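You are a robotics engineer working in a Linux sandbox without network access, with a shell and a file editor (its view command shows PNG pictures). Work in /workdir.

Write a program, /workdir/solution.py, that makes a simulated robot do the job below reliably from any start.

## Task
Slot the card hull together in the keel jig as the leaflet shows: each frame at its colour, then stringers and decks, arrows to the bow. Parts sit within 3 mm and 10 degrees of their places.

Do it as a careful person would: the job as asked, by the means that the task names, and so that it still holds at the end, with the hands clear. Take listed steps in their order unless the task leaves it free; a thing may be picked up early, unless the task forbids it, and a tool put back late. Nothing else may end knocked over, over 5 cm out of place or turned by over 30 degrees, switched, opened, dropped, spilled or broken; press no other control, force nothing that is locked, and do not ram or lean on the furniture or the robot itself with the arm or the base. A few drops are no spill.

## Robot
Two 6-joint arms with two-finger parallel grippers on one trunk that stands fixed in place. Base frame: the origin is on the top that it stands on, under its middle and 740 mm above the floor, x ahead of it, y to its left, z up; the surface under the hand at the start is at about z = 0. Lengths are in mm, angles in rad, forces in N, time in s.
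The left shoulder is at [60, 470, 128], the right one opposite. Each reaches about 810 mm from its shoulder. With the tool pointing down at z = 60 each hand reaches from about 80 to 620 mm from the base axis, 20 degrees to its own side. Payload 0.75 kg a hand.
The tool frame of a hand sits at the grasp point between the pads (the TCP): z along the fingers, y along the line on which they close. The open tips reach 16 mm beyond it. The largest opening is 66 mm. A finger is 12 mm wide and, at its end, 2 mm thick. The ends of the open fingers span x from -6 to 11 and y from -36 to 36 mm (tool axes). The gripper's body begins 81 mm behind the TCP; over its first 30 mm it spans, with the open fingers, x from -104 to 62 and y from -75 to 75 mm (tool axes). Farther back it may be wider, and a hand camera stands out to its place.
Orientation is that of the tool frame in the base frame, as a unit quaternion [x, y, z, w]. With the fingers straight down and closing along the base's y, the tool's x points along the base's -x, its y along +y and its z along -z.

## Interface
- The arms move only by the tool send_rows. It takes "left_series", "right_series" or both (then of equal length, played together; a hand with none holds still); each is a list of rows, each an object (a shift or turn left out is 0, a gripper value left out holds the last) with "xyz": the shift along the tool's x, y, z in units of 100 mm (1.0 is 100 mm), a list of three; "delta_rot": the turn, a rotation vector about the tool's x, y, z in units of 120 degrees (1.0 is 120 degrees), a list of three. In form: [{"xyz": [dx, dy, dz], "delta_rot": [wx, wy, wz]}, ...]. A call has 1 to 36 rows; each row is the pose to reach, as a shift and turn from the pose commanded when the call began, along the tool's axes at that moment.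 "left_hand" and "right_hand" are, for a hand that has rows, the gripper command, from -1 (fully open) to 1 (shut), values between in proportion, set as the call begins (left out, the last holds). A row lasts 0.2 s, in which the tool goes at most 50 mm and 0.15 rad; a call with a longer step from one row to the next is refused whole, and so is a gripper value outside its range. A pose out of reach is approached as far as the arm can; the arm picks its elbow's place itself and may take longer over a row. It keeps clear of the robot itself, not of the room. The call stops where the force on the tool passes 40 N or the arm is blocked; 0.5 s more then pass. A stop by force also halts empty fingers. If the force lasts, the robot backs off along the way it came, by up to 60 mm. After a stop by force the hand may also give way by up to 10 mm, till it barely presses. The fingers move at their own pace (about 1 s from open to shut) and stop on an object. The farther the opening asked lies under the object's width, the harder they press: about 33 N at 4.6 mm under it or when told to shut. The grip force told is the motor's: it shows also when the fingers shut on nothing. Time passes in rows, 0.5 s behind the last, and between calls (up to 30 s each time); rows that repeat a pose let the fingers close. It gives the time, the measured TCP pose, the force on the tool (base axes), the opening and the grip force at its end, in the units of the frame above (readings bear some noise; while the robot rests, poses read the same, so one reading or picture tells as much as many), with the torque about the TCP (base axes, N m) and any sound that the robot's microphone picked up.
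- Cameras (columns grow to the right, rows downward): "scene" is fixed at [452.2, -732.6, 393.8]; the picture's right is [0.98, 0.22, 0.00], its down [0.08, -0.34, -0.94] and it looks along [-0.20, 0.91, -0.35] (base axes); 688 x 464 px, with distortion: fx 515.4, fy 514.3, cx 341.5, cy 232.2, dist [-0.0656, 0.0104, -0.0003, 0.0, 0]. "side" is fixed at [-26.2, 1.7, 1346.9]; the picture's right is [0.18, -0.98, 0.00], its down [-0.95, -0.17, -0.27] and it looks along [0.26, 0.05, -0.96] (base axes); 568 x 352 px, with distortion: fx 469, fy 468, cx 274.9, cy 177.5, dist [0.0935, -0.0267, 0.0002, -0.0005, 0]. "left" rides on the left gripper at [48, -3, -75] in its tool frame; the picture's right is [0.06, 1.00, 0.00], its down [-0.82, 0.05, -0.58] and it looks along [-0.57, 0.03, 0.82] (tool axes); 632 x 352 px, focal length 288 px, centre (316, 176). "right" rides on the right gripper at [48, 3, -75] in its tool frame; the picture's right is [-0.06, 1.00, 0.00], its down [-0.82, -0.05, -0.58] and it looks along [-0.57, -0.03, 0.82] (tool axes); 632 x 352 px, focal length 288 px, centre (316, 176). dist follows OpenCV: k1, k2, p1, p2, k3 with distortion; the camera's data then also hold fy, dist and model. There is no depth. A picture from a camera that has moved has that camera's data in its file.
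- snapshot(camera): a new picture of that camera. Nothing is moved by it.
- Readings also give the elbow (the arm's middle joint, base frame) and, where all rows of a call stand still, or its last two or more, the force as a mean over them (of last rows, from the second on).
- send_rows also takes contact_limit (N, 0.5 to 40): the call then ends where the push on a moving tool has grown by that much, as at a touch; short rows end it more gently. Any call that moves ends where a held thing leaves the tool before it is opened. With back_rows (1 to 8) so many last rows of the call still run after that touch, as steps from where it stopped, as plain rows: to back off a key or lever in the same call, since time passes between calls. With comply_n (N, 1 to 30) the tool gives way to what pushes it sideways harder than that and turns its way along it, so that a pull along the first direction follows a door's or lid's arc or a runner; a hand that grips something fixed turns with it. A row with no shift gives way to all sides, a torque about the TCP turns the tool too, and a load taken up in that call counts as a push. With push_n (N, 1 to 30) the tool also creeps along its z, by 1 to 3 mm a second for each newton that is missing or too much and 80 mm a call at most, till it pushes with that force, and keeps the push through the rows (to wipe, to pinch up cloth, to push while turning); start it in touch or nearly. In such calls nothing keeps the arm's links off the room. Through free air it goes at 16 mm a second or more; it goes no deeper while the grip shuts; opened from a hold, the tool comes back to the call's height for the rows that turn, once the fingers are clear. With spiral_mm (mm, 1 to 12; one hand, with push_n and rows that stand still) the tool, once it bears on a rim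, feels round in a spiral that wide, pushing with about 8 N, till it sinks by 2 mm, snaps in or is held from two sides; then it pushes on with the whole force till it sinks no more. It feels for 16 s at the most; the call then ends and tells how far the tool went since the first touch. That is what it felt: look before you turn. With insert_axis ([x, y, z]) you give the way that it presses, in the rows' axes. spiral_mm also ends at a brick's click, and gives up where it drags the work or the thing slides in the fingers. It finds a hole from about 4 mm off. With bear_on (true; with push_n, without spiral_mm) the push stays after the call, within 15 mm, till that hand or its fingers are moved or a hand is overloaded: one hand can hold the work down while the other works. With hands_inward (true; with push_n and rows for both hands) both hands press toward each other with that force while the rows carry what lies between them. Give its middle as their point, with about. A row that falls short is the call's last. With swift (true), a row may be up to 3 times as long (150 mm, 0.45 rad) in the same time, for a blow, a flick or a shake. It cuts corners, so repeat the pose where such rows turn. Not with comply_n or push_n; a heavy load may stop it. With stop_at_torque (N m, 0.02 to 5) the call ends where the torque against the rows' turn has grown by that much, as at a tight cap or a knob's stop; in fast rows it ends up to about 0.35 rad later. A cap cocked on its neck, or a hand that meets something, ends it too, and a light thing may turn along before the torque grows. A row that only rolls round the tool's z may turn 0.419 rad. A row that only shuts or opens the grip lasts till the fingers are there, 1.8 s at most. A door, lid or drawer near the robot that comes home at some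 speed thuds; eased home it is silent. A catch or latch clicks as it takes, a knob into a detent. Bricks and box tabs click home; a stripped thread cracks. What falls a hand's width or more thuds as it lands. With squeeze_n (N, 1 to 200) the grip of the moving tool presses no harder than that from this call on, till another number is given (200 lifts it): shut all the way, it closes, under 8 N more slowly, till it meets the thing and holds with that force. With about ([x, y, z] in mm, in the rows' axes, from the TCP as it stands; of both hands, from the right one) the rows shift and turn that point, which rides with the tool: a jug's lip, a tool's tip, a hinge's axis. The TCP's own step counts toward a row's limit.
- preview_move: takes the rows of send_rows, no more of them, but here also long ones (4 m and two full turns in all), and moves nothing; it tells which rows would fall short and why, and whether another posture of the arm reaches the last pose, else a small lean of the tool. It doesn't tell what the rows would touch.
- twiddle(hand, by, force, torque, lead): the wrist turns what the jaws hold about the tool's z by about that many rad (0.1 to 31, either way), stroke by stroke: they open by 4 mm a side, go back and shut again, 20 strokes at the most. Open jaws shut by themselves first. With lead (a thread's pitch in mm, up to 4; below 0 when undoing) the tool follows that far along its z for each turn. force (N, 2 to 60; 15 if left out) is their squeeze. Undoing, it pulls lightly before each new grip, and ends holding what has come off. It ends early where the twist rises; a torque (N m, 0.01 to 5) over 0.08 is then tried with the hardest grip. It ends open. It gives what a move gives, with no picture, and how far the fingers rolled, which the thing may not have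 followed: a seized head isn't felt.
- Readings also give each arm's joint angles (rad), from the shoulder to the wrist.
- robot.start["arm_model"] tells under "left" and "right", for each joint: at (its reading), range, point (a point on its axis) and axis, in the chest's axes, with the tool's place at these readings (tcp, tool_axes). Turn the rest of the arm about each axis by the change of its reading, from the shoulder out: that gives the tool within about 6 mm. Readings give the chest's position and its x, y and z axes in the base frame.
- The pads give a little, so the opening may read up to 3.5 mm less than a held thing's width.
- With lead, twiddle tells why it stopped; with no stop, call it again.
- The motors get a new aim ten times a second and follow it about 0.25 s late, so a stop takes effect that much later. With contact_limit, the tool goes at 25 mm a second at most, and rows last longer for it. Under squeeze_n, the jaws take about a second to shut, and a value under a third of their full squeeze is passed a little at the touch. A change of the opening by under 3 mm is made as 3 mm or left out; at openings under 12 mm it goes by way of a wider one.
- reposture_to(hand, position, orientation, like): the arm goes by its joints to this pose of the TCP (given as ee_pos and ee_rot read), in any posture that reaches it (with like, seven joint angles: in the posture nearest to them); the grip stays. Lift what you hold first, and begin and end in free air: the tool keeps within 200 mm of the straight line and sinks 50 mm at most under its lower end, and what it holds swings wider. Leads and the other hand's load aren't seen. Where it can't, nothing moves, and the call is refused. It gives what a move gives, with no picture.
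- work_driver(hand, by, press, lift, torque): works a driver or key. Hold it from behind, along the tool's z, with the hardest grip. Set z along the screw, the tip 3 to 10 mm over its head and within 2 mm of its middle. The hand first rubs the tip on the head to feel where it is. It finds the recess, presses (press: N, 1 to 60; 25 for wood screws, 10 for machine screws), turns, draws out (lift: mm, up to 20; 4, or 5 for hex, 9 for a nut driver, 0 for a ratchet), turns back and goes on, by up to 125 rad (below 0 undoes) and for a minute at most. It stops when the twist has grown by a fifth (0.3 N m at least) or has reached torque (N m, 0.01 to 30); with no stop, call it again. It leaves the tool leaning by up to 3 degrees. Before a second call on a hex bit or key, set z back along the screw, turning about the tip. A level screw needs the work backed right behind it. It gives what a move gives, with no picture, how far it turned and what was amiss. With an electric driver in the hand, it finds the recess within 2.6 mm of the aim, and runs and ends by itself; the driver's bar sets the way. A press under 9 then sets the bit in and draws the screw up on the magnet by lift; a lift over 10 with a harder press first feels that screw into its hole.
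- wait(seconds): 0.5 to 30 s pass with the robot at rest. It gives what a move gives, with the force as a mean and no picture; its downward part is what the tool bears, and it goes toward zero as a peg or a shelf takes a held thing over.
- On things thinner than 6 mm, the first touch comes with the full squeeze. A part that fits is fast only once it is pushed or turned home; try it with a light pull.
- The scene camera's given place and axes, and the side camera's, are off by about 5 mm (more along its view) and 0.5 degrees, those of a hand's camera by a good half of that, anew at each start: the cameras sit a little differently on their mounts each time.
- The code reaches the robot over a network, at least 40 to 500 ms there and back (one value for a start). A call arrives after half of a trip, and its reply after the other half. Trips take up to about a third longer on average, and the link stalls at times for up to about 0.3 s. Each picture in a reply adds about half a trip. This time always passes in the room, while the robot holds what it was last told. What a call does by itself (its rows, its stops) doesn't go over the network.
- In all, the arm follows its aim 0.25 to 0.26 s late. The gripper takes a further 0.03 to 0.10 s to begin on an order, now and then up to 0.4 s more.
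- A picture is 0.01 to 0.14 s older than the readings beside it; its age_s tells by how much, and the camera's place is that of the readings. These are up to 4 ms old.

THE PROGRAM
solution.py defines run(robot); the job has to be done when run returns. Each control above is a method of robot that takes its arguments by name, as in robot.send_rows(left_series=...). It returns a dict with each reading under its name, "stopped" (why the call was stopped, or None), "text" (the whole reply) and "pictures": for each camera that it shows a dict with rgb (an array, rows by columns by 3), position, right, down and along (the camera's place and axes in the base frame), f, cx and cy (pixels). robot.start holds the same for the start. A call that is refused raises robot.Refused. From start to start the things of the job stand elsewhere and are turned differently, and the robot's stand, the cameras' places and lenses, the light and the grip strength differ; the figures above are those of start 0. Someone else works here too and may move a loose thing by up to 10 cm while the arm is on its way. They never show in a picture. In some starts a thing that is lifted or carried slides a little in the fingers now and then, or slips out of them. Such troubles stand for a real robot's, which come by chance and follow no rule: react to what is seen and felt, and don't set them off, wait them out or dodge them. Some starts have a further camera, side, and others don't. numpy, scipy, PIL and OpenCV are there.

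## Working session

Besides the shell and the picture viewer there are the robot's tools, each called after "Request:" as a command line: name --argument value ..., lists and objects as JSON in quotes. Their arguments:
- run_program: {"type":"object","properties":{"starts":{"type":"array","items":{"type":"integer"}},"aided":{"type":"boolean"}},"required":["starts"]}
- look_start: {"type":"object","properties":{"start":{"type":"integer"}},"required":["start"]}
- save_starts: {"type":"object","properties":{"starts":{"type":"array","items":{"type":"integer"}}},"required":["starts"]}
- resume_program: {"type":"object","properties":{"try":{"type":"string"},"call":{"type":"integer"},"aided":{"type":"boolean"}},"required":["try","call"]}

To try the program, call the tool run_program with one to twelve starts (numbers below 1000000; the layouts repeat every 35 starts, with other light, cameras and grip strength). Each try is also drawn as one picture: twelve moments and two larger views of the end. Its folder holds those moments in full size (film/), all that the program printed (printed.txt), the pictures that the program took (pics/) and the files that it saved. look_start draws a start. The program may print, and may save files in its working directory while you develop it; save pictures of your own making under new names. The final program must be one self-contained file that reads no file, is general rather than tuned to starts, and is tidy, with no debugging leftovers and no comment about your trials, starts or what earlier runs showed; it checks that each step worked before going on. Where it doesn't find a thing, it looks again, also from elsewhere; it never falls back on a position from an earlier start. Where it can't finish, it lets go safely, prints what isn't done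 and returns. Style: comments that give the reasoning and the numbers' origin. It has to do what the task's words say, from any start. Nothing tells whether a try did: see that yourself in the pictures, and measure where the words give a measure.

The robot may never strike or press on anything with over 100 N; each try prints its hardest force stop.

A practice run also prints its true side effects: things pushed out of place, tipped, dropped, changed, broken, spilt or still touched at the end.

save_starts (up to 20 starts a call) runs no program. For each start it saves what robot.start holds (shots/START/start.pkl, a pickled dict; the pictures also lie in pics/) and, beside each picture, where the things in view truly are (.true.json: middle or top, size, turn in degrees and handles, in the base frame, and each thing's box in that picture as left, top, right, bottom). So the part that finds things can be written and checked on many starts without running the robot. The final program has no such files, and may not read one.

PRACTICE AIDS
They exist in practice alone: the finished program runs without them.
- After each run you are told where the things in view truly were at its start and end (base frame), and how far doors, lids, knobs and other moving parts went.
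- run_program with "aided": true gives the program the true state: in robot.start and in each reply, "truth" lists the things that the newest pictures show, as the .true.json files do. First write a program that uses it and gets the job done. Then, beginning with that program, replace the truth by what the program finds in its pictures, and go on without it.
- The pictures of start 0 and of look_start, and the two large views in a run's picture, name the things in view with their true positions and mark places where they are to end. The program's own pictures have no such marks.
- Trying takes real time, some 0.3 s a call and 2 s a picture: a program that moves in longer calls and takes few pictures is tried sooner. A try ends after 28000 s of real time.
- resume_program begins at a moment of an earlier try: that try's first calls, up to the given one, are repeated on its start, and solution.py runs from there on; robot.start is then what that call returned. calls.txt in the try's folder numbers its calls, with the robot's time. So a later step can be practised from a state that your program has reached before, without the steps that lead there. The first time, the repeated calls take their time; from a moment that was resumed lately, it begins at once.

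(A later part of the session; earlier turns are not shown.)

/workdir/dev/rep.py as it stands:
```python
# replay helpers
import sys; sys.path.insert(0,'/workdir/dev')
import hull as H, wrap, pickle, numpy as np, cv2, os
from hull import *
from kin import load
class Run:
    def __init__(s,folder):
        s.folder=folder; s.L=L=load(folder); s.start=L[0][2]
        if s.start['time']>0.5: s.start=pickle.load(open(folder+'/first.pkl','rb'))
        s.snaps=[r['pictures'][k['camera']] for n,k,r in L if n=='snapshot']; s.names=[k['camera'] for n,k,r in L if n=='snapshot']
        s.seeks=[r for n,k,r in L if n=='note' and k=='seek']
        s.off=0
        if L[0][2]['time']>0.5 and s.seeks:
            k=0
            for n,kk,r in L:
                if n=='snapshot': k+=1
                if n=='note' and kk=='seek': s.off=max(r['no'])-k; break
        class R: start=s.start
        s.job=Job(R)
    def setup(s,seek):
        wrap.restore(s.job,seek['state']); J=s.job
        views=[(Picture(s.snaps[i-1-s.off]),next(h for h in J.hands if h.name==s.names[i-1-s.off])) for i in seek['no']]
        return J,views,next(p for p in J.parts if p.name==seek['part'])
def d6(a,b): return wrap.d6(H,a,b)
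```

```bash
cd /workdir; cut -c1-230 runs/012_start5/printed.txt | head -330
```

```text
FIT_IN [c356] bow deck
LOCATE [c356] bow deck
   462.0 c357 l 21 to [ 40.6 344.9 259.5] miss [-0.3 -0.4 -0.2 -0.1 -0.   0. ] open 65.9 grip 0.0 F [-12.   3. -11.]
      see 137l 0.70/615 0.1s (0.8 0.3)
      spot bow deck 0.00
      spot fore deck 0.40 [ 42.6 399.7   0. ] -21
      see 137l 0.71/597 0.1s (0.1 0.0) | fore 0.83/55 by [-1.   0.8 -0.   0.  -0.   1. ] at [ 41.9 400.8  -0. ] -19.9
      see 137l 0.70/602 0.1s (0.1 0.0) | fore 0.44/55 by [ 0.9 -0.8 -0.  -0.   0.   0.9] at [ 42.  400.8  -0. ] 160.0
      see 137l 0.70/606 0.1s (0.1 0.0) | fore 0.22/55 by [ 3.3 -2.   0.  -0.   0.   0.6] at [ 45.6 402.1   0. ] 69.7
      see 137l 0.70/605 0.1s (0.1 0.0) | fore 0.16/57 by [-3.4  2.   0.   0.  -0.  -0. ] at [ 45.6 402.1   0. ] -110.9
      see 137l 0.70/602 0.1s (0.2 0.0) | fore 0.43/54 by [ 0.9 -0.8 -0.  -0.   0.   0.9] at [ 42.  400.8  -0. ] 160.0
      ->  at [ 41.9 400.8  -0. ] -19.9
      arrow [[None, -0.01]]
      spot middle deck 0.00
      spot stern deck 0.25 [-208.4  308.6    0. ] -79
      see 137l 0.71/577 0.1s (0.1 0.0) | stern 0.23/84 by [ 3.7 12.1 -0.1  0.   0.   2.6] at [-195.8  307.2   -0.1] -76.7
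      see 137l 0.71/581 0.1s (0.1 0.0) | stern 0.22/91 by [ 1.7  6.6  0.  -0.   0.   1.2] at [-195.5  312.7    0. ] 102.0
      see 137l 0.71/582 0.1s (0.0 0.0) | stern 0.20/79 by [ 8.4 -2.8 -0.  -0.   0.  -4. ] at [-187.9  299.4   -0. ] 6.8
      see 137l 0.71/578 0.1s (0.1 0.0) | stern 0.20/93 by [ 3.3  0.9  0.   0.  -0.   0. ] at [-203.5  318.8    0. ] -169.2
      see 137l 0.70/584 0.1s (0.1 0.0) | stern 0.23/72 by [ -6.  -13.1  -0.1  -0.   -0.    0.4] at [-194.4  305.2   -0.1] 101.2
      SEEK FAILED stern deck
   466.7 c359 l 11 to [-189.3  274.6  258.7] miss [ 2.   1.1 -1.4 -0.1  0.3  0.3] open 65.9 grip 0.0 F [ 7. -9.  6.]
      see 138l 0.70/397 0.1s (1.1 0.1)
      spot bow deck 0.00
      spot middle deck 0.00
      spot stern deck 0.83 [-186.2  256.1    0. ] 100
      see 138l 0.71/383 0.1s (0.1 0.0) | stern 0.81/83 by [ 1.1 -0.5  0.1 -0.   0.  -1.8] at [-185.8  257.3    0.1] 98.1
      see 138l 0.71/378 0.1s (0.1 0.0) | stern 0.35/84 by [-0.2  0.1  0.  -0.  -0.   6.6] at [-205.8  253.     0. ] -73.6
      see 138l 0.71/375 0.1s (0.0 0.0) | stern 0.30/87 by [-0.7 -0.5  0.  -0.  -0.   2.9] at [-197.1  264.9    0. ] -167.2
      see 138l 0.71/378 0.1s (0.0 0.0) | stern 0.32/84 by [ 0.   2.2  0.  -0.   0.  -6.6] at [-194.7  246.7    0. ] 3.3
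      see 138l 0.71/379 0.1s (0.0 0.0) | stern 0.25/85 by [-1.3  0.6  0.  -0.   0.  -1.7] at [-185.8  257.6    0. ] -81.9
      ->  at [-185.8  257.3    0.1] 98.1
      arrow [[0.7, -0.03]]
   470.6 c361 l 10 to [-159.    74.6  258.9] miss [-0.7 -2.  -0.6 -0.   0.5 -0. ] open 65.9 grip 0.0 F [ -4.  16. -12.]
      see 139l 0.69/643 0.1s (0.9 0.1)
      spot bow deck 0.55 [  21.3 -291.     0. ] -113
      see 139l 0.69/647 0.1s (0.0 0.0) | bow 0.80/38 by [ 0.9  0.6  0.   0.  -0.  -0.3] at [  21.6 -292.     0. ] -113.1
      see 139l 0.69/649 0.1s (0.0 0.0) | bow 0.35/45 by [-1.5 -0.9  0.  -0.   0.  -1.2] at [   1.3 -284.2    0. ] 66.1
      see 139l 0.69/649 0.1s (0.0 0.0) | bow 0.29/48 by [ 7.8 10.9 -0.   0.  -0.  -2. ] at [  26.8 -269.5   -0. ] -24.7
      see 139l 0.69/649 0.1s (0.0 0.0) | bow 0.29/45 by [-2.3  0.8  0.  -0.   0.  -2.8] at [   8.7 -298.5    0. ] 154.5
      see 139l 0.69/649 0.1s (0.1 0.0) | bow 0.29/45 by [-7.5  7.5 -0.   0.  -0.  -2.8] at [  11.5 -295.    -0. ] 64.4
      ->  at [  21.6 -292.     0. ] -113.1
      arrow [[-0.04, 0.01]]
      spot middle deck 0.51 [-181.6 -276.6    0. ] 27
      see 139l 0.69/640 0.1s (0.0 0.0) | middle 0.74/54 by [-0.9 -0.3  0.  -0.  -0.  -3.5] at [-182.2 -277.3    0. ] 23.3
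      see 139l 0.69/640 0.1s (0.0 0.0) | middle 0.74/53 by [ 0.8  0.3 -0.   0.   0.  -3.3] at [-182.2 -277.2   -0. ] -156.5
      see 139l 0.69/638 0.1s (0.0 0.0) | middle 0.43/51 by [-2.7  4.6  0.   0.  -0.  -1. ] at [-184.5 -281.2    0. ] 115.8
      see 139l 0.69/638 0.1s (0.1 0.0) | middle 0.44/51 by [ 2.6 -4.1  0.  -0.   0.  -2.5] at [-184.1 -280.8    0. ] -65.7
      see 139l 0.69/640 0.1s (0.0 0.0) | middle 0.75/50 by [ 0.8  0.3 -0.   0.   0.  -3.3] at [-182.2 -277.3   -0. ] -156.5
      ->  at [-182.2 -277.3   -0. ] -156.5
      arrow [[-0.01, 0.29]]
INSPECT [c362] bow deck
   476.1 c363 r 15 to [  -9.1 -324.   142.8] miss [-0.2  1.2 -0.3  0.  -0.2  0.1] open 65.9 grip 0.0 F [-10.  -8.  -5.]
      see 140r 0.72/383 0.1s (1.0 0.4)
      spot bow deck 0.75 [  21.3 -291.7    0. ] -114
      see 140r 0.72/383 0.1s (0.1 0.0) | bow 0.81/117 by [0.2 0.7 0.3 0.  0.1 0.6] at [  21.9 -292.2    0.3] -113.0
      see 140r 0.72/384 0.1s (0.1 0.0) | bow 0.39/124 by [-0.3 -0.7  0.1 -0.  -0.   0.1] at [   1.7 -283.4    0.1] 66.4
      see 140r 0.72/384 0.1s (0.1 0.0) | bow 0.26/105 by [-1.2 -3.3 -0.   0.  -0.  -1.2] at [  13.2 -279.7   -0. ] -24.9
      see 140r 0.72/384 0.1s (0.1 0.0) | bow 0.24/106 by [-3.4  3.2 -0.  -0.  -0.   2. ] at [   8.7 -301.6   -0. ] 158.4
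      see 140r 0.72/384 0.1s (0.1 0.0) | bow 0.21/108 by [ 9.3 -0.8  0.   0.  -0.   0.7] at [  25.8 -283.4    0. ] 67.1
      ->  at [  21.9 -292.2    0.3] -113.0
      arrow [[0.01, -0.01]]
PASS_ON [c364] bow deck
PICK [c364] right bow deck  grasp [  0.  -11.    8.5] z [0.0, -0.17, -0.98]
   484.9 c365 r 21 to [  11.3 -287.7  104.1] miss [-0.2 -1.3 -1.3 -0.1 -0.1 -0.1] open 65.9 grip 0.0 F [-12.  -9.  -3.]
      see 141r 0.71/270 0.1s (1.4 0.2) | bow 0.82/110 by [ 0.2  0.2  0.3 -0.2  0.  -0.1] at [  22.  -292.5    0.6] -113.1
      arrow [[None, 0.01]]
   487.5 c367 r  6 to [  11.5 -288.    50.3] miss [-0.5  0.2 -0.9 -0.1 -0.1  0.1] open 41.7 grip 0.0 F [3. 2. 7.]
      see 142r 0.71/169 0.1s (0.2 0.1) | bow 0.82/152 by [-0.  -0.2  0.   0.2 -0.1 -0. ] at [  21.8 -292.4    0.6] -113.1
      arrow [[None, 0.01]]
   489.6 c369 r  5 to [  11.3 -287.9   25.3] miss [ 0.4  1.   0.1 -0.  -0.1  0.3] open 41.7 grip 0.1 F [3. 1. 6.]
      see 143r 0.72/134 0.1s (0.5 0.1)
   491.4 c371 r  2 to [  11.2 -287.8   25.2] miss [-0.5  0.4 -1.  -0.2 -0.   0. ] open 41.7 grip 0.1 F [12. 10. -4.]
   493.3 c372 r  6 to [  10.7 -287.4   24.2] miss [ 0.3 -0.   0.1 -0.  -0.1  0.1] open 22.6 grip 14.1 F [ 4.  2. -0.]
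   495.2 c373 r  5 to [  11.  -287.4   49.3] miss [ 2.   0.7 -1.   0.1  0.1  0.4] open 22.6 grip 13.6 F [-1.  1. -9.]
   497.1 c374 r  6 to [  13.  -286.7  114.1] miss [-0.9 -1.2 -0.1  0.  -0.1  0.2] open 22.6 grip 14.0 F [-1. -1. -8.]
   500.4 c375 r 13 to [ -0.  -56.9 111.6] miss [ 0.3 -1.8  2.3 -0.4 -0.2  0.2] open 22.6 grip 13.3 F [-13. -22.  -6.]
   503.5 c376 l 10 to [  2.5 127.7 143.3] miss [ 1.5 -1.6  1.8  0.5 -0.4 -0.3] open 65.9 grip 0.0 F [ 2. -2.  8.]
      see 144l 145r 0.72/522 0.68/276 0.2s (1.0 0.3) (0.8 0.1) | hull [ 0.1  0.1 -0.1 -0.1] | bow 0.76/60 0.72/139 by [ 0.  -1.  -1.6 -0.7 -0.  -0.1] at [  1.3 -69.3  89.4] -179.9
   506.2 c379 r  6 to [  0.  -57.6  55.1] miss [-0.4 -0.4  0.3 -0.2  0.1  0.1] open 22.6 grip 13.6 F [4. 4. 5.]
   507.9 c380 r  5 to [  0.  -57.6  45.6] miss [ 0.3  0.6  1.1 -0.1 -0.  -0. ] open 22.6 grip 13.7 F [-1. -3.  8.]
LET_GO [c380] right bow deck
   509.8 c381 r  6 to [  0.3 -57.   46.7] miss [ 0.4  0.6 -0.6  0.2 -0.1 -0. ] open 35.9 grip 0.1 F [ 6. 10. -1.]
   511.5 c382 r  3 to [  0.7 -56.4  61.1] miss [ 0.7  0.1 -0.5 -0.   0.  -0. ] open 35.9 grip 0.0 F [-2. -2. -8.]
   513.2 c383 r  5 to [  1.4 -56.3 114.1] miss [ 0.  -0.   0.8 -0.2 -0.   0.5] open 35.9 grip 0.1 F [-1. -2. -8.]
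      see 146l 147r 0.73/437 0.69/520 0.2s (0.2 0.0) (0.2 0.1) | hull [ 0.1  0.1 -0.1  0.1] | bow 0.70/64 0.82/113 by [-0.2  0.   0.4  0.1  0.   0.1] at [  0.5 -68.5  22. ] -179.9
      arrow [[None, -0.01], [None, -0.01]]
   516.8 c386 r  9 to [-117. -177.  198.] miss [-0.  -0.3  1.6  0.1 -0.4  0.1] open 65.5 grip 0.1 F [ 7. 11.  3.]
PICK [c386] left bow deck  grasp [  0.  -11.    8.5] z [0.0, 0.0, -1.0]
   519.6 c387 l 10 to [  0.5 -60.7 103.8] miss [-0.3  2.3  0.2  0.1  0.   0.1] open 65.9 grip 0.1 F [-13.  26.  -5.]
      see 148l 0.72/542 0.1s (0.8 0.1) | bow 0.80/133 by [-0.1 -0.4  0.1 -0.2 -0.   0.1] at [  0.6 -68.1  22.2] -179.9
      arrow [[-0.04, -0.02]]
   521.8 c389 l  4 to [  0.6 -60.4  71.5] miss [-0.7  1.5  0.2 -0.  -0.1  0. ] open 42.1 grip 0.0 F [ 2. -5.  7.]
      see 149l 0.72/467 0.1s (0.3 0.1) | bow 0.80/164 by [-0.  -0.   0.2 -0.   0.1 -0. ] at [  0.6 -68.1  22.3] -179.9
      arrow [[-0.04, -0.07]]
   523.9 c391 l  5 to [  0.6 -60.4  46.6] miss [-0.2 -0.1 -0.3 -0.   0.  -0.2] open 42.1 grip 0.1 F [ 3. -4.  7.]
      see 150l 0.74/423 0.1s (0.4 0.0)
   526.1 c393 l  6 to [  0.  -58.9  46.5] miss [ 0.4 -0.3 -0.8 -0.1 -0.  -0.2] open 22.6 grip 14.7 F [ 12. -21.   5.]
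   528.0 c394 l  5 to [  0.5 -59.3  70.7] miss [-0.1  0.7 -1.5  0.5  0.4 -0.1] open 22.6 grip 14.3 F [-2.  2. -9.]
   529.7 c395 l  5 to [  0.4 -58.5 113.8] miss [ 0.1 -0.2 -0.7  0.4  0.1 -0.1] open 22.6 grip 14.2 F [-2.  3. -8.]
   537.1 c396 l 33 to [-117.8  152.   112.1] miss [ 2.1 -0.9 -0.2 -0.  -0.2  0.3] open 22.6 grip 14.2 F [  8. -11.   0.]
   539.6 c397 r  9 to [-117.     7.8  181.9] miss [-0.8 -1.4 -1.2 -0.3 -0.1  0.1] open 65.5 grip 0.0 F [ -5. -17.  -4.]
      see 151r 152l 0.68/453 0.75/307 0.2s (0.7 0.1) (1.1 0.1) | hull [ 0.1  0.1 -0.1  0.1] | bow 0.78/75 0.80/151 by [-0.2  1.2 -0.9  0.3  0.1  0.3] off [ 2.8  1.6 22.   0.5 -0.   0.7]
SET_IN [c399] left bow deck
   541.8 c400 l  3 to [-117.7  150.9  103.9] miss [-0.6 -0.6 -0.1 -0.   0.3 -0.1] open 22.6 grip 13.6 F [ 1. -3.  7.]
      see 153r 154l 0.67/436 0.74/357 0.2s (0.1 0.0) (0.3 0.0) | hull [ 0.2  0.  -0.1  0. ] | bow 0.76/76 0.80/152 by [-0. -0.  0. -0. -0.  0.] off [ 0.3 -0.6 13.1  0.1  0.3  0. ]
   544.3 c403 l  5 to [-117.7  150.9   91.9] miss [ 1.2 -1.6  5.2 -0.2 -0.5  0.1] open 22.6 grip 15.0 F [ 4. -1. 21.]
      see 155r 156l 0.68/424 0.75/374 0.2s (0.2 0.0) (0.2 0.0) | hull [ 0.1 -0.3 -0.1  1. ] | bow 0.78/74 0.79/163 by [-0.1  0.2  1.2  0.3  0.7 -0.1] off [ 1.5 -1.4  7.6  0.2 -1.   0. ]
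   546.8 c406 l  2 to [-116.6  150.5  102.7] miss [-1.5 -1.1 -0.  -0.2  0.2 -0.3] open 22.6 grip 13.8 F [ -2.   0. -11.]
      see 157r 158l 0.67/421 0.74/381 0.2s (0.2 0.0) (0.4 0.0) | hull [ 0.2 -0.1 -0.1 -0. ] | bow 0.78/74 0.78/162 by [0.  0.1 0.1 0.2 0.1 0.2] off [ 0.8 -1.5 13.2  0.2  1.2 -0.1]
   548.8 c409 l  2 to [-118.   150.7  102.7] miss [ 0.1 -1.3 -0.3  0.1  0.  -0. ] open 22.6 grip 14.3 F [  8. -13.   2.]
   550.7 c410 l  4 to [-118.7  151.4   90.7] miss [-0.6 -0.6  0.8 -0.2 -0.  -0. ] open 22.6 grip 14.3 F [ 0. -3.  8.]
   551.8 c411 l  2 to [-118.7  151.4   87.7] miss [-0.8 -0.2  0.9 -0.2 -0.  -0. ] open 22.6 grip 14.6 F [-1. -3. 10.]
      see 159r 160l 0.67/413 0.75/391 0.2s (0.2 0.0) (0.4 0.0) | hull [ 0.2 -0.1 -0.1 -0. ] | bow 0.75/67 0.80/142 by [-0.   0.   0.1  0.   0.   0. ] off [-0.4  0.6 -0.4  0.  -0.1  0.1]
LET_GO [c413] left bow deck keel
   554.5 c414 l  6 to [-118.4  151.2   89.2] miss [-0.5  0.5 -0.2  0.   0.   0. ] open 35.9 grip 0.0 F [-3.  7. -6.]
   556.0 c415 l  3 to [-118.8  151.7  104. ] miss [-0.2 -0.   1.2 -0.   0.  -0. ] open 35.9 grip 0.2 F [ -0.   0. -11.]
   557.0 c416 l  2 to [-119.1  151.7  113.8] miss [-0.6  0.7 -0.3  0.1 -0.1 -0.1] open 35.9 grip 0.1 F [ -0.  -0. -11.]
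      see 161r 162l 0.68/415 0.74/332 0.2s (0.1 0.0) (0.4 0.1) | hull [ 0.2 -0.2 -0.  -0. ] | bow 0.75/76 0.84/150 by [ 0.1 -0.3  0.8  0.   0.1 -0.1] off [-0.3  0.3  0.4  0.1 -0.  -0. ]
      arrow [[None, -0.02], [-0.12, -0.04]]
FIT_IN [c418] fore deck
LOCATE [c418] fore deck
INSPECT [c418] fore deck
   561.0 c419 l 12 to [ 39.5 359.  139.3] miss [ 0.9 -1.6  0.8  0.   0.1 -0.4] open 65.5 grip 0.2 F [-14.   0.  -6.]
      see 163l 0.71/120 0.0s (0.4 0.1)
      spot fore deck 0.88 [ 41.3 400.3   0. ] -20
      see 163l 0.82/94 0.1s (0.7 0.2) | fore 0.83/139 by [0.7 1.1 0.1 0.  0.  0.4] at [ 42.4 401.1   0.1] -19.9
      see 163l 0.78/99 0.1s (0.7 0.2) | fore 0.47/138 by [-0.8 -1.1  0.1 -0.  -0.   0.4] at [ 42.4 401.    0.1] 160.1
      see 163l 0.73/106 0.1s (0.2 0.1) | fore 0.18/131 by [ 4.2 -3.8  0.   0.  -0.  -2.2] at [ 46.3 402.9   0. ] 67.5
      see 163l 0.73/108 0.1s (0.2 0.1) | fore 0.17/139 by [-4.2  3.7  0.  -0.   0.  -0.3] at [ 46.2 403.    0. ] -110.6
      see 163l 0.78/99 0.1s (0.7 0.2) | fore 0.47/138 by [-0.8 -1.1  0.1 -0.  -0.   0.4] at [ 42.4 401.    0.1] 160.1
      ->  at [ 42.4 401.1   0.1] -19.9
      arrow [[1.36, -0.0]]
   564.2 c421 r  8 to [-117.  -156.2  187.9] miss [-0.9 -0.8  3.5  0.3 -0.  -0.1] open 65.5 grip 0.1 F [ 6. 13.  1.]
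PICK [c421] left fore deck  grasp [0.  0.  8.5] z [0.0, 0.0, -1.0]
   574.8 c423 l 36 to [ 41.2 397.9 103.8] miss [ 0.5 -0.2 -1.2 -0.3 -0.1 -0. ] open 65.5 grip 0.1 F [ 4. -1.  7.]
      see 164l 0.72/368 0.1s (0.5 0.2) | fore 0.84/127 by [-0.7 -0.1  0.  -0.4 -0.1  0. ] at [ 41.7 401.2   0.1] -19.8
      arrow [[None, -0.01]]
   577.0 c425 l  6 to [ 40.6 398.3  49.4] miss [-1.6 -0.7  0.7  0.1 -0.1 -0.2] open 41.7 grip 0.0 F [2. 0. 7.]
      see 165l 0.77/99 0.0s (0.3 0.0) | fore 0.83/134 by [-0.1 -0.1 -0.1  0.1  0.   0. ] at [ 41.6 401.2   0. ] -19.8
      arrow [[None, -0.02]]
   579.1 c427 l  5 to [ 40.5 398.2  24.4] miss [-0.1 -0.4 -0.2 -0.1 -0.2 -0.3] open 41.7 grip 0.0 F [ 3. -1.  7.]
      see 166l 0.86/22 0.0s (0.1 0.0)
   581.3 c429 l  6 to [ 40.5 399.4  24.4] miss [-0.5  0.8  0.3 -0.1 -0.1 -0.2] open 23.4 grip 12.0 F [-3. -1.  0.]
   583.1 c430 l  5 to [ 40.  400.2  49.7] miss [-0.   0.   0.2 -0.   0.1 -0.1] open 23.4 grip 12.1 F [ -1.  -0. -12.]
   585.0 c431 l  6 to [ 40.  400.2 113.8] miss [ 0.5  0.2  1.6 -0.   0.1  0. ] open 23.4 grip 12.0 F [ 6. -1. -6.]
   589.5 c432 l 19 to [-117.8   42.7  112.4] miss [ 2.3  2.5 -0.1  0.2 -0.1 -0.3] open 23.4 grip 12.0 F [-6. 16. -5.]
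   590.4 c433 r  1 to [-117.  -156.1  187.9] miss [ 0.9  0.2  0.7  0.1 -0.2 -0. ] open 65.5 grip 0.1 F [ -6. -10.  -3.]
      see 167r 168l 0.61/438 0.72/379 0.2s (0.8 0.1) (1.1 0.1) | hull [ 0.   0.1 -0.   0.2] | fore 0.77/86 0.78/147 by [ 0.2 -1.5 -0.1  0.3 -0.3  0.2] off [ 3.   1.9 21.8  0.8 -0.3 -0.2]
SET_IN [c435] left fore deck
   592.7 c436 l  3 to [-117.8   44.5  103.4] miss [-0.   0.7  0.3  0.2 -0.1  0. ] open 23.4 grip 11.9 F [ 3. -4.  7.]
      see 169r 170l 0.62/439 0.72/418 0.2s (0.2 0.0) (0.3 0.1) | hull [-0.1  0.1 -0.   0.2] | fore 0.77/84 0.78/147 by [-0. -0.  0. -0. -0.  0.] off [-0.2  2.  13.6  0.2  0.1  0. ]
   594.8 c439 l  2 to [-117.8   44.6  103.5] miss [ 1.2 -1.3  0.  -0.2 -0.2 -0. ] open 23.4 grip 12.2 F [-3.  8.  0.]
   596.7 c440 l  5 to [-117.8   44.6   91.5] miss [ 0.6 -0.5  5.4 -0.5 -0.1  0. ] open 23.4 grip 12.7 F [ 4. -7. 18.]
      see 171r 172l 0.62/448 0.72/435 0.2s (0.2 0.0) (0.2 0.0) | hull [-0.2  0.  -0.   2. ] | fore 0.77/87 0.78/151 by [ 0.2  0.4  1.   0.5 -0.7 -0. ] off [-0.7  0.8  7.5 -0.1 -2.4  0.1]
   599.0 c443 l  2 to [-115.4   44.3  102.4] miss [-0.9  1.  -1.4  0.1  0.1 -0.2] open 23.4 grip 12.2 F [-7. 13. -5.]
      see 173r 174l 0.62/452 0.72/425 0.2s (0.1 0.0) (0.1 0.0) | hull [-0.2 -0.   0.   0.3] | fore 0.77/86 0.77/149 by [-0.   0.   0.1  0.1 -0.1  0. ] off [ 0.4  2.  12.   0.3  1.9 -0.1]
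   601.1 c446 l  2 to [-117.7   44.2  102.4] miss [ 0.8 -0.1 -0.1  0.2 -0.   0. ] open 23.4 grip 12.2 F [ 10. -16.   1.]
< truncated lines 159-191 >
... -3. -0.]
   626.6 c466 r  5 to [-182.  -277.8   50.7] miss [-0.1  1.2  1.  -0.2 -0.1 -0.1] open 23.4 grip 12.0 F [  1.  -0. -12.]
   628.5 c467 r  6 to [-182.1 -276.6  114.1] miss [ 1.2 -1.   0.1  0.2 -0.1  0.1] open 23.4 grip 12.2 F [ -1.   1. -11.]
   631.6 c468 r 12 to [-117.9  -58.7  113.5] miss [-0.6  0.5 -1.9  0.   0.2 -0.1] open 23.4 grip 12.9 F [ -6. -19.  -4.]
   632.5 c469 l  1 to [-115.5  137.1  187.3] miss [ 0.4  0.8 -0.2  0.2 -0.1 -0.2] open 65.9 grip 0.1 F [-7.  9. -5.]
      see 183l 184r 0.70/465 0.69/344 0.2s (0.8 0.2) (0.6 0.3) | hull [-0.2  0.5  0.  -0. ] | middle 0.79/81 0.78/170 by [-0.1 -0.1 -0.3 -0.4  0.1 -0.2] off [ 0.2  0.9 19.9 -0.1  0.5 -0.2]
SET_IN [c471] right middle deck
   634.6 c472 r  3 to [-118.2  -58.6  104.9] miss [-0.   0.9 -0.4 -0.  -0.  -0.2] open 23.4 grip 12.3 F [ 6. 17.  2.]
      see 185l 186r 0.71/460 0.69/364 0.2s (0.3 0.0) (0.0 0.1) | hull [-0.2  0.6  0.  -0. ] | middle 0.79/81 0.78/170 by [ 0.  0.  0.  0. -0. -0.] off [ 0.2  1.1 13.   0.2 -0.  -0.2]
   637.9 c475 r  5 to [-118.2  -58.5   92.9] miss [ 0.8  1.2  5.9  0.6 -0.2 -0.4] open 23.4 grip 11.8 F [ 2.  6. 17.]
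      see 187l 188r 0.70/450 0.68/361 0.2s (0.1 0.0) (0.2 0.0) | hull [-0.2  0.7  0.   1.9] | middle 0.77/81 0.79/172 by [ 0.2 -0.4  0.4 -1.  -0.7  0. ] off [-0.2  1.5  7.6 -0.2 -2.9 -0.2]
   640.2 c478 r  2 to [-115.4  -58.5  104.4] miss [-1.3 -0.3 -3.5 -0.3  0.2 -0.2] open 23.4 grip 12.5 F [ -6. -16.  -4.]
      see 189l 190r 0.71/435 0.69/383 0.2s (0.1 0.0) (0.2 0.0) | hull [-0.2  0.6  0.  -0.1] | middle 0.74/80 0.78/170 by [-0.  -0.   0.  -0.2 -0.1  0. ] off [ 0.8  0.2 10.8 -0.3  2.  -0.2]
   642.9 c481 r  4 to [-118.   -59.4   92.5] miss [ 1.4  0.9  6.7  0.6 -0.2 -0.1] open 23.4 grip 12.0 F [ 7. 16.  4.]
      see 191l 192r 0.71/451 0.68/351 0.2s (0.1 0.0) (0.2 0.0) | hull [-0.2  0.6  0.   0.4] | middle 0.76/81 0.78/172 by [-0.  -0.2  0.1 -0.8  0.1  0. ] off [ 1.2  0.3  8.   0.1 -0.6 -0.1]
   645.2 c484 r  2 to [-117.5  -58.7  104.4] miss [ 0.2  0.1 -0.1 -0.  -0.  -0.1] open 23.4 grip 12.1 F [-1. -1. -9.]
      see 193l 194r 0.71/446 0.69/348 0.2s (0.2 0.0) (0.0 0.0) | hull [-0.2  0.6  0.  -0.1] | middle 0.78/80 0.77/171 by [ 0.  0. -0.  0.  0.  0.] off [ 1.   0.5 13.5  0.3  0.4  0. ]
   648.7 c487 r  5 to [-118.7  -59.6   92.4] miss [ 3.   1.9  5.7  0.8 -0.3 -0.1] open 23.4 grip 12.2 F [ 5. 10. 16.]
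      see 195l 196r 0.70/443 0.69/339 0.2s (0.1 0.0) (0.2 0.0) | hull [-0.2  0.7  0.   0.4] | middle 0.81/81 0.77/172 by [-0.4 -0.5  0.8 -1.2  1.4  0.1] off [ 1.9  1.   7.8 -0.1  0.6 -0. ]
   651.4 c490 r  2 to [-117.7  -58.6  103.6] miss [-0.5 -0.5 -2.5 -0.3  0.1  0. ] open 23.4 grip 11.9 F [ 8. 21.  1.]
      see 197l 198r 0.70/441 0.68/346 0.2s (0.1 0.0) (0.1 0.1) | hull [-0.1  0.7  0.  -0. ] | middle 0.78/81 0.78/172 by [ 0.  -0.   0.  -0.   0.1  0. ] off [ 0.2 -0.1 10.8 -0.2  0.5  0.1]
   654.8 c493 r  4 to [-119.5  -59.9   91.6] miss [-0.2  0.2 -1.2 -0.2 -0.2  0.1] open 23.4 grip 12.2 F [2. 4. 8.]
   655.8 c494 r  2 to [-119.5  -59.9   88.6] miss [ 1.6  0.3  1.6  0.2 -0.2 -0. ] open 23.4 grip 11.9 F [ 4. 12. 11.]
      see 199l 200r 0.71/443 0.69/350 0.2s (0.1 0.0) (0.3 0.1) | hull [-0.1  0.7  0.   0.6] | middle 0.77/55 0.78/146 by [ 0.  -0.1  0.1 -0.4  0.   0. ] off [-0.3 -0.2 -0.1  0.  -0.8 -0. ]
LET_GO [c496] right middle deck keel
   658.5 c497 r  6 to [-118.1  -58.8   90.4] miss [-0.4  0.1 -0.2 -0.   0.1 -0.1] open 36.3 grip 0.0 F [ 0.  0. -1.]
   660.0 c498 r  3 to [-118.4  -58.7  105.2] miss [ 0.7 -0.1  0.5 -0.  -0.1 -0.4] open 36.3 grip 0.1 F [ 1. -2. -9.]
   661.1 c499 r  2 to [-117.7  -58.8  114.1] miss [-0.5  0.   1.  -0.1  0.1  0.2] open 36.3 grip 0.0 F [ -0.  -1. -10.]
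      see 201l 202r 0.71/456 0.68/366 0.2s (0.2 0.0) (0.2 0.0) | hull [-0.2  0.6  0.   0.2] | middle 0.82/61 0.79/133 by [ 0.   0.2 -0.  -0.2  0.6  0. ] off [-0.2  0.  -0.1 -0.2 -0.2 -0. ]
      arrow [[0.45, None], [0.68, None]]
FIT_IN [c501] stern deck
LOCATE [c501] stern deck
INSPECT [c501] stern deck
   666.9 c502 l 18 to [-143.8  254.6  139.2] miss [ 1.2 -0.7  0.6 -0.3  0.   0.2] open 65.9 grip 0.0 F [ 8. -8.  6.]
      see 203l 0.74/200 0.0s (1.1 0.3)
      spot stern deck 0.70 [-185.   257.1    0. ] 100
      see 203l 0.77/179 0.0s (0.2 0.1) | stern 0.82/121 by [-0.1  0.9  0.1  0.  -0.  -1.7] at [-185.8  256.8    0.1] 98.0
      see 203l 0.77/177 0.0s (0.2 0.1) | stern 0.37/126 by [-0.4 -0.9  0.  -0.   0.  -1.4] at [-205.7  253.9    0. ] -81.7
      see 203l 0.77/174 0.0s (0.2 0.1) | stern 0.26/137 by [ 0.8  0.6 -0.  -0.  -0.1  3.2] at [-197.3  264.5   -0. ] -167.1
      see 203l 0.77/173 0.0s (0.2 0.1) | stern 0.26/134 by [-1.3  1.   0.  -0.   0.1 -6.4] at [-194.6  246.3    0. ] 3.3
      see 203l 0.77/179 0.0s (0.2 0.1) | stern 0.26/131 by [-1.4 -1.   0.1  0.  -0.  -1.5] at [-186.3  258.2    0.1] -81.8
      ->  at [-185.8  256.8    0.1] 98.0
      arrow [[0.74, -0.04]]
PASS_ON [c503] stern deck
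   672.0 c504 r 10 to [   0.9 -222.5  138. ] miss [-0.   1.2  0.2 -0.1 -0.1  0. ] open 65.9 grip 0.1 F [12.  9. -1.]
PICK [c504] left stern deck  grasp [ 0.  10.   8.5] z [0.0, 0.0, -1.0]
   676.7 c505 l 19 to [-195.3  252.1  103.8] miss [-0.5 -1.2 -0.2  0.   0.2 -0.1] open 65.9 grip 0.1 F [  6. -10.   4.]
      see 204l 0.71/241 0.1s (1.0 0.2) | stern 0.82/131 by [ 0.2 -0.1  0.1  0.1  0.2 -0.1] at [-185.7  257.     0.2] 98.0
      arrow [[0.65, -0.08]]
   679.0 c507 l  6 to [-195.1  252.4   49.6] miss [ 0.7  0.7  0.1 -0.1 -0.1 -0.2] open 35.9 grip 0.2 F [ 1. -1.  9.]
      see 205l 0.74/109 0.0s (0.1 0.1) | stern 0.82/157 by [-0.   0.1 -0.1  0.1 -0.1  0. ] at [-185.8  257.     0.2] 98.0
      arrow [[None, None]]
   681.0 c509 l  5 to [-195.2  252.3   24.5] miss [ 0.5 -0.9  0.1 -0.2 -0.  -0. ] open 35.9 grip 0.1 F [-1. -2.  9.]
      see 206l 0.77/81 0.0s (0.2 0.0)
   683.2 c511 l  6 to [-195.3  252.8   24.8] miss [ 0.4 -1.2 -0.2 -0.1 -0.2 -0.1] open 17.2 grip 11.5 F [ 0. -1.  0.]
   685.1 c512 l  5 to [-194.9  251.7   49.5] miss [-0.8  0.3 -1.4  0.1 -0.  -0.2] open 17.2 grip 12.3 F [ -0.  -1. -12.]
   687.0 c513 l  6 to [-195.6  252.   113.8] miss [ 0.4 -0.1  0.3  0.2  0.1  0.4] open 17.2 grip 12.0 F [  2.  -2. -12.]
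   691.5 c514 l 19 to [ -2.8 -69.1 112.6] miss [-1.4 -1.7  0.4  0.   0.1 -0.1] open 17.2 grip 12.2 F [-16.  26.  -6.]
   692.4 c515 r  1 to [   0.9 -222.5  138. ] miss [ 0.1 -0.2 -1.7 -0.2  0.1 -0. ] open 65.9 grip 0.1 F [-11.  -7.  -3.]
      see 207r 208l 0.67/662 0.56/402 0.4s (1.1 0.1) (1.9 0.6) | hull [ 0.1  0.7 -0.   0.4] | stern 0.58/74 0.17/155 by [ 0.6  0.2 -2.5  0.6 -0.4  0.1] at [ -0.3 -69.2  84.1] 0.0
      see 207r 208l 0.67/661 0.55/401 0.2s (1.0 0.1) (1.2 0.2) | hull [0.1 0.6 0.  0.3] | stern 0.59/76 0.18/155 by [ 0.4  0.1 -3.4  0.8 -0.1  0.2] at [ -0.7 -69.5  84.3] 0.2
      see 207r 208l 0.67/668 0.55/399 2.4s (1.0 0.1) (1.2 0.2) | hull [0.1 0.6 0.  0.3] | stern 0.60/79 0.16/153 by [ 0.4 -0.  -3.4  0.8 -0.1  0.3] at [ -0.7 -69.6  84.3] 0.3
      see 207r 208l 0.67/665 0.55/397 0.2s (1.0 0.1) (1.2 0.2) | hull [0.1 0.6 0.  0.2] | stern 0.59/76 0.18/155 by [ 0.3 -0.1 -3.4  0.8 -0.1  0.3] at [ -0.7 -69.6  84.3] 0.3
      SEEK FAILED stern deck
TROUBLE the cameras do not make out the stern deck in the hand
Trying again: the cameras do not make out the stern deck in the hand.
RECOVER [c517] stern deck
FIT_IN [c517] stern deck
   698.7 c518 l  8 to [-120.8 -153.2  112.6] miss [-2.1  1.5 -4.8  0.2 -0.1  0.2] open 17.2 grip 12.1 F [  4. -14.   6.]
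   700.8 c519 r  7 to [-117.1 -306.5  182.2] miss [-0.5  0.5 -1.1 -0.2 -0.1 -0. ] open 65.9 grip 0.1 F [8. 8. 3.]
      see 209r 210l 0.64/557 0.79/38 0.2s (1.1 0.0) (3.9 0.6) | hull [0.1 0.6 0.1 0.3] | stern 0.68/76 0.18/155 by [ 0.2 -0.2 -3.8  0.9  0.2  0.6] off [-2.7 -0.5  9.9  2.   0.   0.5]
      see 209r 210l 0.64/574 0.84/37 0.2s (1.1 0.1) (1.3 0.4) | hull [0.  0.6 0.1 0.4] | stern 0.61/76 0.18/158 by [ 0.7 -0.1 -6.   1.3 -0.2 -0.3] off [-1.8  1.9  8.3  2.2 -0.5 -0.2]
      see 209r 210l 0.63/554 0.84/37 0.2s (1.1 0.0) (0.9 0.3) | hull [0.  0.6 0.1 0.5] | stern 0.60/77 0.18/151 by [ 0.7 -0.2 -6.4  1.5 -0.4 -0.2] off [-1.8  2.6  7.8  2.2 -0.7 -0.1]
      see 209r 210l 0.64/573 0.84/37 0.2s (1.1 0.0) (0.9 0.2) | hull [0.  0.7 0.1 0.4] | stern 0.53/77 0.16/153 by [ 1.1 -0.1 -7.1  1.1 -1.4 -0.7] off [-1.4  2.8  7.1  1.8 -1.5 -0.5]
      SEEK FAILED stern deck
TROUBLE the cameras do not make out the stern deck in the hand
Trying again: the cameras do not make out the stern deck in the hand.
RECOVER [c521] stern deck
   703.2 c522 l  2 to [-122.7 -150.6  113.8] miss [-1.3  0.6 -2.7  0.1 -0.1 -0.1] open 17.2 grip 11.5 F [-8. 33. -6.]
FIT_IN [c522] stern deck
   704.3 c523 l  2 to [-120.8 -153.2  112.6] miss [-2.5  0.8 -2.1  0.3 -0.   0.2] open 17.2 grip 11.6 F [-2.  7.  1.]
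   705.1 c524 r  1 to [-117.  -306.5  182.2] miss [-0.4 -0.2 -1.4  0.1  0.3  0.1] open 65.9 grip 0.1 F [-9. -4. -6.]
      see 211r 212l 0.64/568 0.81/41 0.2s (1.1 0.1) (1.5 0.3) | hull [ 0.1  0.5  0.1 -0.1] | stern 0.33/72 0.32/158 by [ 0.4 -0.3  1.6 -0.4  0.2  0.4] off [-2.2  2.3 20.6  0.2  0.1  0.5]
      see 211r 212l 0.64/561 0.83/40 0.2s (1.1 0.0) (3.4 0.5) | hull [0.1 0.8 0.1 0.1] | stern 0.63/75 0.19/154 by [ 0.9  0.1 -4.4  0.8 -0.3 -0.4] off [-1.5 -0.3 14.2  1.8 -0.1 -0.3]
      see 211r 212l 0.64/583 0.83/39 0.2s (1.0 0.0) (0.8 0.2) | hull [0.  0.6 0.1 0.3] | stern 0.57/78 0.17/151 by [ 0.9 -0.1 -6.8  1.1 -0.7 -0.5] off [-1.3  2.4 12.4  1.8 -0.7 -0.3]
      see 211r 212l 0.64/562 0.83/40 0.2s (1.0 0.0) (0.9 0.2) | hull [0.  0.6 0.1 0.4] | stern 0.55/77 0.17/155 by [ 0.7 -0.3 -6.8  0.8 -0.7 -0.3] off [-1.5  2.1 12.4  1.5 -0.9 -0.2]
      SEEK FAILED stern deck
TROUBLE the cameras do not make out the stern deck in the hand
Trying again: the cameras do not make out the stern deck in the hand.
RECOVER [c526] stern deck
FIT_IN [c526] stern deck
   707.6 c527 l  2 to [-120.8 -153.2  112.6] miss [-1.9 -0.1 -4.1  0.2 -0.   0.2] open 17.2 grip 12.3 F [-7. 31. -7.]
   708.5 c528 r  1 to [-117.  -306.5  182.2] miss [-0.7 -0.3  0.9  0.1 -0.1  0.1] open 65.9 grip 0.1 F [ 4.  0. -7.]
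      see 213r 214l 0.63/581 0.82/40 0.2s (1.4 0.1) (1.4 0.3) | hull [ 0.1  0.5  0.1 -0.1] | stern 0.34/69 0.32/158 by [ 0.5  0.1  1.9 -0.1  0.1  0.3] off [-1.4  1.6 19.   0.4  0.1  0.5]
      see 213r 214l 0.62/573 0.84/39 0.2s (1.3 0.1) (3.2 0.5) | hull [0.1 0.8 0.1 0.3] | stern 0.63/74 0.16/154 by [ 0.7 -0.2 -4.6  0.9 -0.1 -0.2] off [-1.1 -1.4 12.2  1.8 -0.2 -0.2]
      see 213r 214l 0.63/577 0.84/39 0.2s (1.2 0.1) (0.8 0.2) | hull [0.  0.8 0.1 0.7] | stern 0.31/76 0.23/142 by [  0.7  -1.1 -13.4  -1.3  -1.2  -0.4] off [-0.9  0.5  3.8 -0.8 -1.6 -0.2]
      see 213r 214l 0.63/581 0.84/39 0.2s (1.1 0.1) (1.1 0.2) | hull [0.  0.5 0.1 0.4] | stern 0.62/77 0.18/152 by [ 0.6 -0.1 -6.3  1.5 -0.3 -0.2] off [-0.9  1.1 11.   2.1 -0.4 -0. ]
      SEEK FAILED stern deck
TROUBLE the cameras do not make out the stern deck in the hand
Trying again: the cameras do not make out the stern deck in the hand.
RECOVER [c530] stern deck
   710.8 c531 l  2 to [-121.6 -151.9  113.8] miss [-1.1  0.1 -4.1  0.2 -0.1 -0.1] open 17.2 grip 11.7 F [-6. 25. -5.]
FIT_IN [c531] stern deck
   711.9 c532 l  2 to [-120.8 -153.2  112.6] miss [-0.5 -0.7 -0.3 -0.1  0.2  0.1] open 17.2 grip 11.8 F [-7. 24. -5.]
   712.8 c533 r  1 to [-117.1 -306.5  182.2] miss [ 0.4 -1.2 -0.4 -0.2  0.1 -0.2] open 65.9 grip 0.1 F [-1.  1.  7.]
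      see 215r 216l 0.62/570 0.81/42 0.2s (1.7 0.1) (1.6 0.4) | hull [ 0.1  0.5  0.1 -0.1] | stern 0.35/73 0.31/156 by [ 0.5 -0.2  1.8 -0.2  0.1  0.3] off [-0.2  0.3 23.2  0.   0.1  0.4]
      see 215r 216l 0.62/585 0.81/42 0.2s (1.4 0.0) (1.1 0.3) | hull [0.1 0.4 0.1 0.3] | stern 0.59/77 0.19/155 by [ 0.7 -0.1 -6.2  1.2 -0.6 -0.3] off [ 0.5  0.  15.5  1.6 -0.5 -0.1]
      see 215r 216l 0.62/587 0.81/42 0.2s (1.4 0.0) (0.9 0.2) | hull [0.  0.4 0.1 0.4] | stern 0.55/78 0.19/154 by [ 0.9 -0.3 -6.6  0.8 -1.3 -0.6] off [ 0.7  0.1 15.1  1.1 -1.3 -0.4]
      see 215r 216l 0.62/583 0.81/42 0.2s (1.4 0.0) (1.0 0.2) | hull [0.1 0.5 0.1 0.3] | stern 0.56/77 0.19/154 by [ 0.9 -0.3 -6.5  0.9 -1.  -0.5] off [ 0.7 -0.1 15.2  1.2 -1.  -0.4]
      SEEK FAILED stern deck
TROUBLE the cameras do not make out the stern deck in the hand
Trying again: the cameras do not make out the stern deck in the hand.
RECOVER [c535] stern deck
FIT_IN [c535] stern deck
   715.2 c536 l  2 to [-120.8 -153.2  112.6] miss [ 0.1  0.4 -6.3  0.7  0.   0. ] open 17.2 grip 11.5 F [  9. -32.   3.]
   716.2 c537 r  1 to [-117.1 -306.5  182.2] miss [ 0.8 -0.9  0.7  0.1 -0.3  0.2] open 65.9 grip 0.0 F [ 0.  2. -9.]
      see 217r 218l 0.63/576 0.86/36 0.2s (1.2 0.0) (4.2 0.5) | hull [ 0.1  0.6  0.1 -0.1] | stern 0.64/76 0.18/154 by [ 0.8 -0.1 -4.3  0.8 -0.4 -0.2] off [ 0.3 -0.2  9.6  2.4  0.  -0.4]
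      see 217r 218l 0.63/579 0.86/36 0.2s (1.1 0.1) (3.7 0.5) | hull [ 0.   0.7  0.1 -0.1] | stern 0.64/76 0.21/157 by [ 0.7 -0.  -5.   0.9 -0.1 -0.1] off [ 0.3  0.2  9.2  2.4  0.2 -0.3]
      see 217r 218l 0.63/583 0.86/36 0.2s (1.2 0.0) (2.2 0.4) | hull [-0.1  0.7  0.1  0.5] | stern 0.59/76 0.20/153 by [ 0.5 -0.4 -6.4  0.9  0.  -0.1] off [ 0.4  1.2  8.4  2.2 -0.4 -0.3]
      see 217r 218l 0.63/587 0.86/36 0.2s (1.4 0.1) (1.3 0.0) | hull [0.  0.7 0.  0.3] | stern 0.45/78 0.15/153 by [ 0.9 -0.3 -9.5 -0.6 -0.3 -0.6] off [ 0.8  2.9  5.2  0.5 -0.5 -0.6]
      SEEK FAILED stern deck
TROUBLE the cameras do not make out the stern deck in the hand
Trying again: the cameras do not make out the stern deck in the hand.
RECOVER [c539] stern deck
   718.8 c540 l  2 to [-120.  -150.6  113.8] miss [-1.7  1.7 -3.4  0.4 -0.   0. ] open 17.2 grip 12.1 F [-7. 29. -6.]
TROUBLE the stern deck cannot be put in its place
Not done: the stern deck cannot be put in its place.
FINISH [c540]
PUT_BACK [c540] stern deck
   !! send_rows stopped in row 5 (left hand): the force on the tool passed its limit at 40 N (the readings are from after the stop); the commanded pose is now the measured one
TROUBLE the left arm stopped: stopped in row 5 (left hand): the force on the tool passed its limit at 40 N (the readings are from after the stop); the commanded pose is now the measured one
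   720.5 c541 l 20 to [-185.3  254.2  112.6] miss [  44.3 -346.5    9.1   -2.2   -1.2  -83.8] open 17.9 grip 7.0 F [-6. 19. -4.]
Not done: the left arm stopped: stopped in row 5 (left hand): the force on the tool passed its limit at 40 N (the readings are from after the stop); the commanded pose is now the measured one.
   726.8 c543 l 22 to [-70.1 228.5 215.9] miss [-0.2 -0.5 -0.9  0.3  0.5  0.1] open 65.9 grip 0.0 F [ 9. -8.  3.]
   729.9 c544 r 10 to [ -69.1 -366.8  216.3] miss [ 2.5 -0.9 -7.7 -0.7  0.9  0.1] open 65.9 grip 0.1 F [-8. -7. -8.]
Not in place: stern deck.
END keel [213.6  75.1  44. ] off [ 0.   0.8  0.1 -0.  -0.   0. ]
END red frame [214.4 220.   41.2] off [ 0.4 -0.2  0.3 -0.1  0.4  0.5]
END orange frame [214.2 177.6  41.2] off [ 0.2 -0.2  0.2  0.7  0.6  0.1]
END yellow frame [213.4 135.7  41.1] off [-0.2 -0.3  0.1  0.4 -0.2  1.2]
```

View /workdir/runs/012_start5/film.png

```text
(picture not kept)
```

```bash
cd /workdir; cat dev/pic.py dev/m.py; ls runs/012_start5/ov | tail -20; cat dev/trial0_squeeze.py
```

```text
# pic.py folder out cols scale no... : raw pictures by my numbering
from rep import *
import sys
R=Run(sys.argv[1]); ims=[]
for a in sys.argv[5:]:
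    no,*crop=a.split(':'); im=R.snaps[int(no)-1-R.off]['rgb'][:,:,::-1]
    if crop: x0,y0,x1,y1=map(int,crop[0].split(',')); im=im[y0:y1,x0:x1]
    im=cv2.resize(im,None,fx=float(sys.argv[4]),fy=float(sys.argv[4]),interpolation=cv2.INTER_CUBIC); cv2.putText(im,no,(4,14),0,.5,(0,255,255),1); ims.append(im)
cols=int(sys.argv[3]); h=max(i.shape[0] for i in ims); w=max(i.shape[1] for i in ims)
ims=[cv2.copyMakeBorder(i,0,h-i.shape[0],0,w-i.shape[1],0) for i in ims]
while len(ims)%cols: ims.append(np.zeros_like(ims[0]))
cv2.imwrite(sys.argv[2],np.vstack([np.hstack(ims[i:i+cols]) for i in range(0,len(ims),cols)]))
# montage: m.py out cols [crop=x0,y0,x1,y1] [scale=s] files...
import sys,cv2,numpy as np
out,cols=sys.argv[1],int(sys.argv[2]); crop=None; sc=1; ims=[]
for a in sys.argv[3:]:
    if a.startswith('crop='): crop=None if a=='crop=' else list(map(int,a[5:].split(',')))
    elif a.startswith('scale='): sc=float(a[6:])
    else:
        im=cv2.imread(a)
        if crop: im=im[crop[1]:crop[3],crop[0]:crop[2]]
        im=cv2.resize(im,None,fx=sc,fy=sc,interpolation=cv2.INTER_AREA if sc<1 else cv2.INTER_CUBIC)
        cv2.putText(im,a.split('/')[-1][:-4],(4,14),0,0.5,(0,255,255),1); ims.append(im)
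h=max(i.shape[0] for i in ims); w=max(i.shape[1] for i in ims)
ims=[cv2.copyMakeBorder(i,0,h-i.shape[0],0,w-i.shape[1],0) for i in ims]
while len(ims)%cols: ims.append(np.zeros_like(ims[0]))
cv2.imwrite(out,np.vstack([np.hstack(ims[i:i+cols]) for i in range(0,len(ims),cols)]))
199_left.jpg
200_right.jpg
201_left.jpg
202_right.jpg
203_left.jpg
204_left.jpg
205_left.jpg
206_left.jpg
207_right.jpg
208_left.jpg
209_right.jpg
210_left.jpg
211_right.jpg
212_left.jpg
213_right.jpg
214_left.jpg
215_right.jpg
216_left.jpg
217_right.jpg
218_left.jpg
import zlib
k=int(round(robot.start['left_ee_pos'][1]))
tops=[(25,6,9,13),(9,13,25,6),(13,25,6,9),(6,9,13,25)][0 if abs(robot.start['left_ee_pos'][1]-140.8)<.2 else 1]
print('TOPS',tops)
for part,top in zip(job.decks,tops):
  try:
    job.locate(part)
    merit,hand,grasp=job.plan(part,[part.place])
    o=job.other(hand)
    job.withdraw(o)
    job.travel(hand, raised(part.place @ grasp, CARRY - carry(part.place @ grasp, TIP)[2]), opening=66)
    job.confirm(hand, part, 3)
    job.go(hand, raised(part.place @ grasp, 45), step=12)
    job.confirm(hand, part, 1)
    job.go(hand, raised(part.place @ grasp, 22), step=12, opening=part.width + 18)
    job.confirm(hand, part, 1)
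    job.go(hand, part.place @ grasp, step=8)
    job.confirm(hand, part, 1)
    job.go(hand, part.place @ grasp, step=8, opening=32)
    for s in (4,6,9,13,18,25):
        if s>top: break
        print('SQUEEZE',part.name,s)
        job.jaws(hand,0,s)
        job.follow(hand,[hand.q]*3,free=False)
        job.world.seek([job.view(hand)],part,[(part.own(),spread(1,1))])
        job.jaws(hand,32)
        job.world.seek([job.view(hand)],part,[(part.own(),spread(1,1))])
    job.go(hand, raised(hand.tool, 25), step=8)
    job.confirm(hand, part, 1)
    job.rise(hand)
  except Trouble as t:
    for h in job.hands: job.jaws(h,50); job.rise(h)
```

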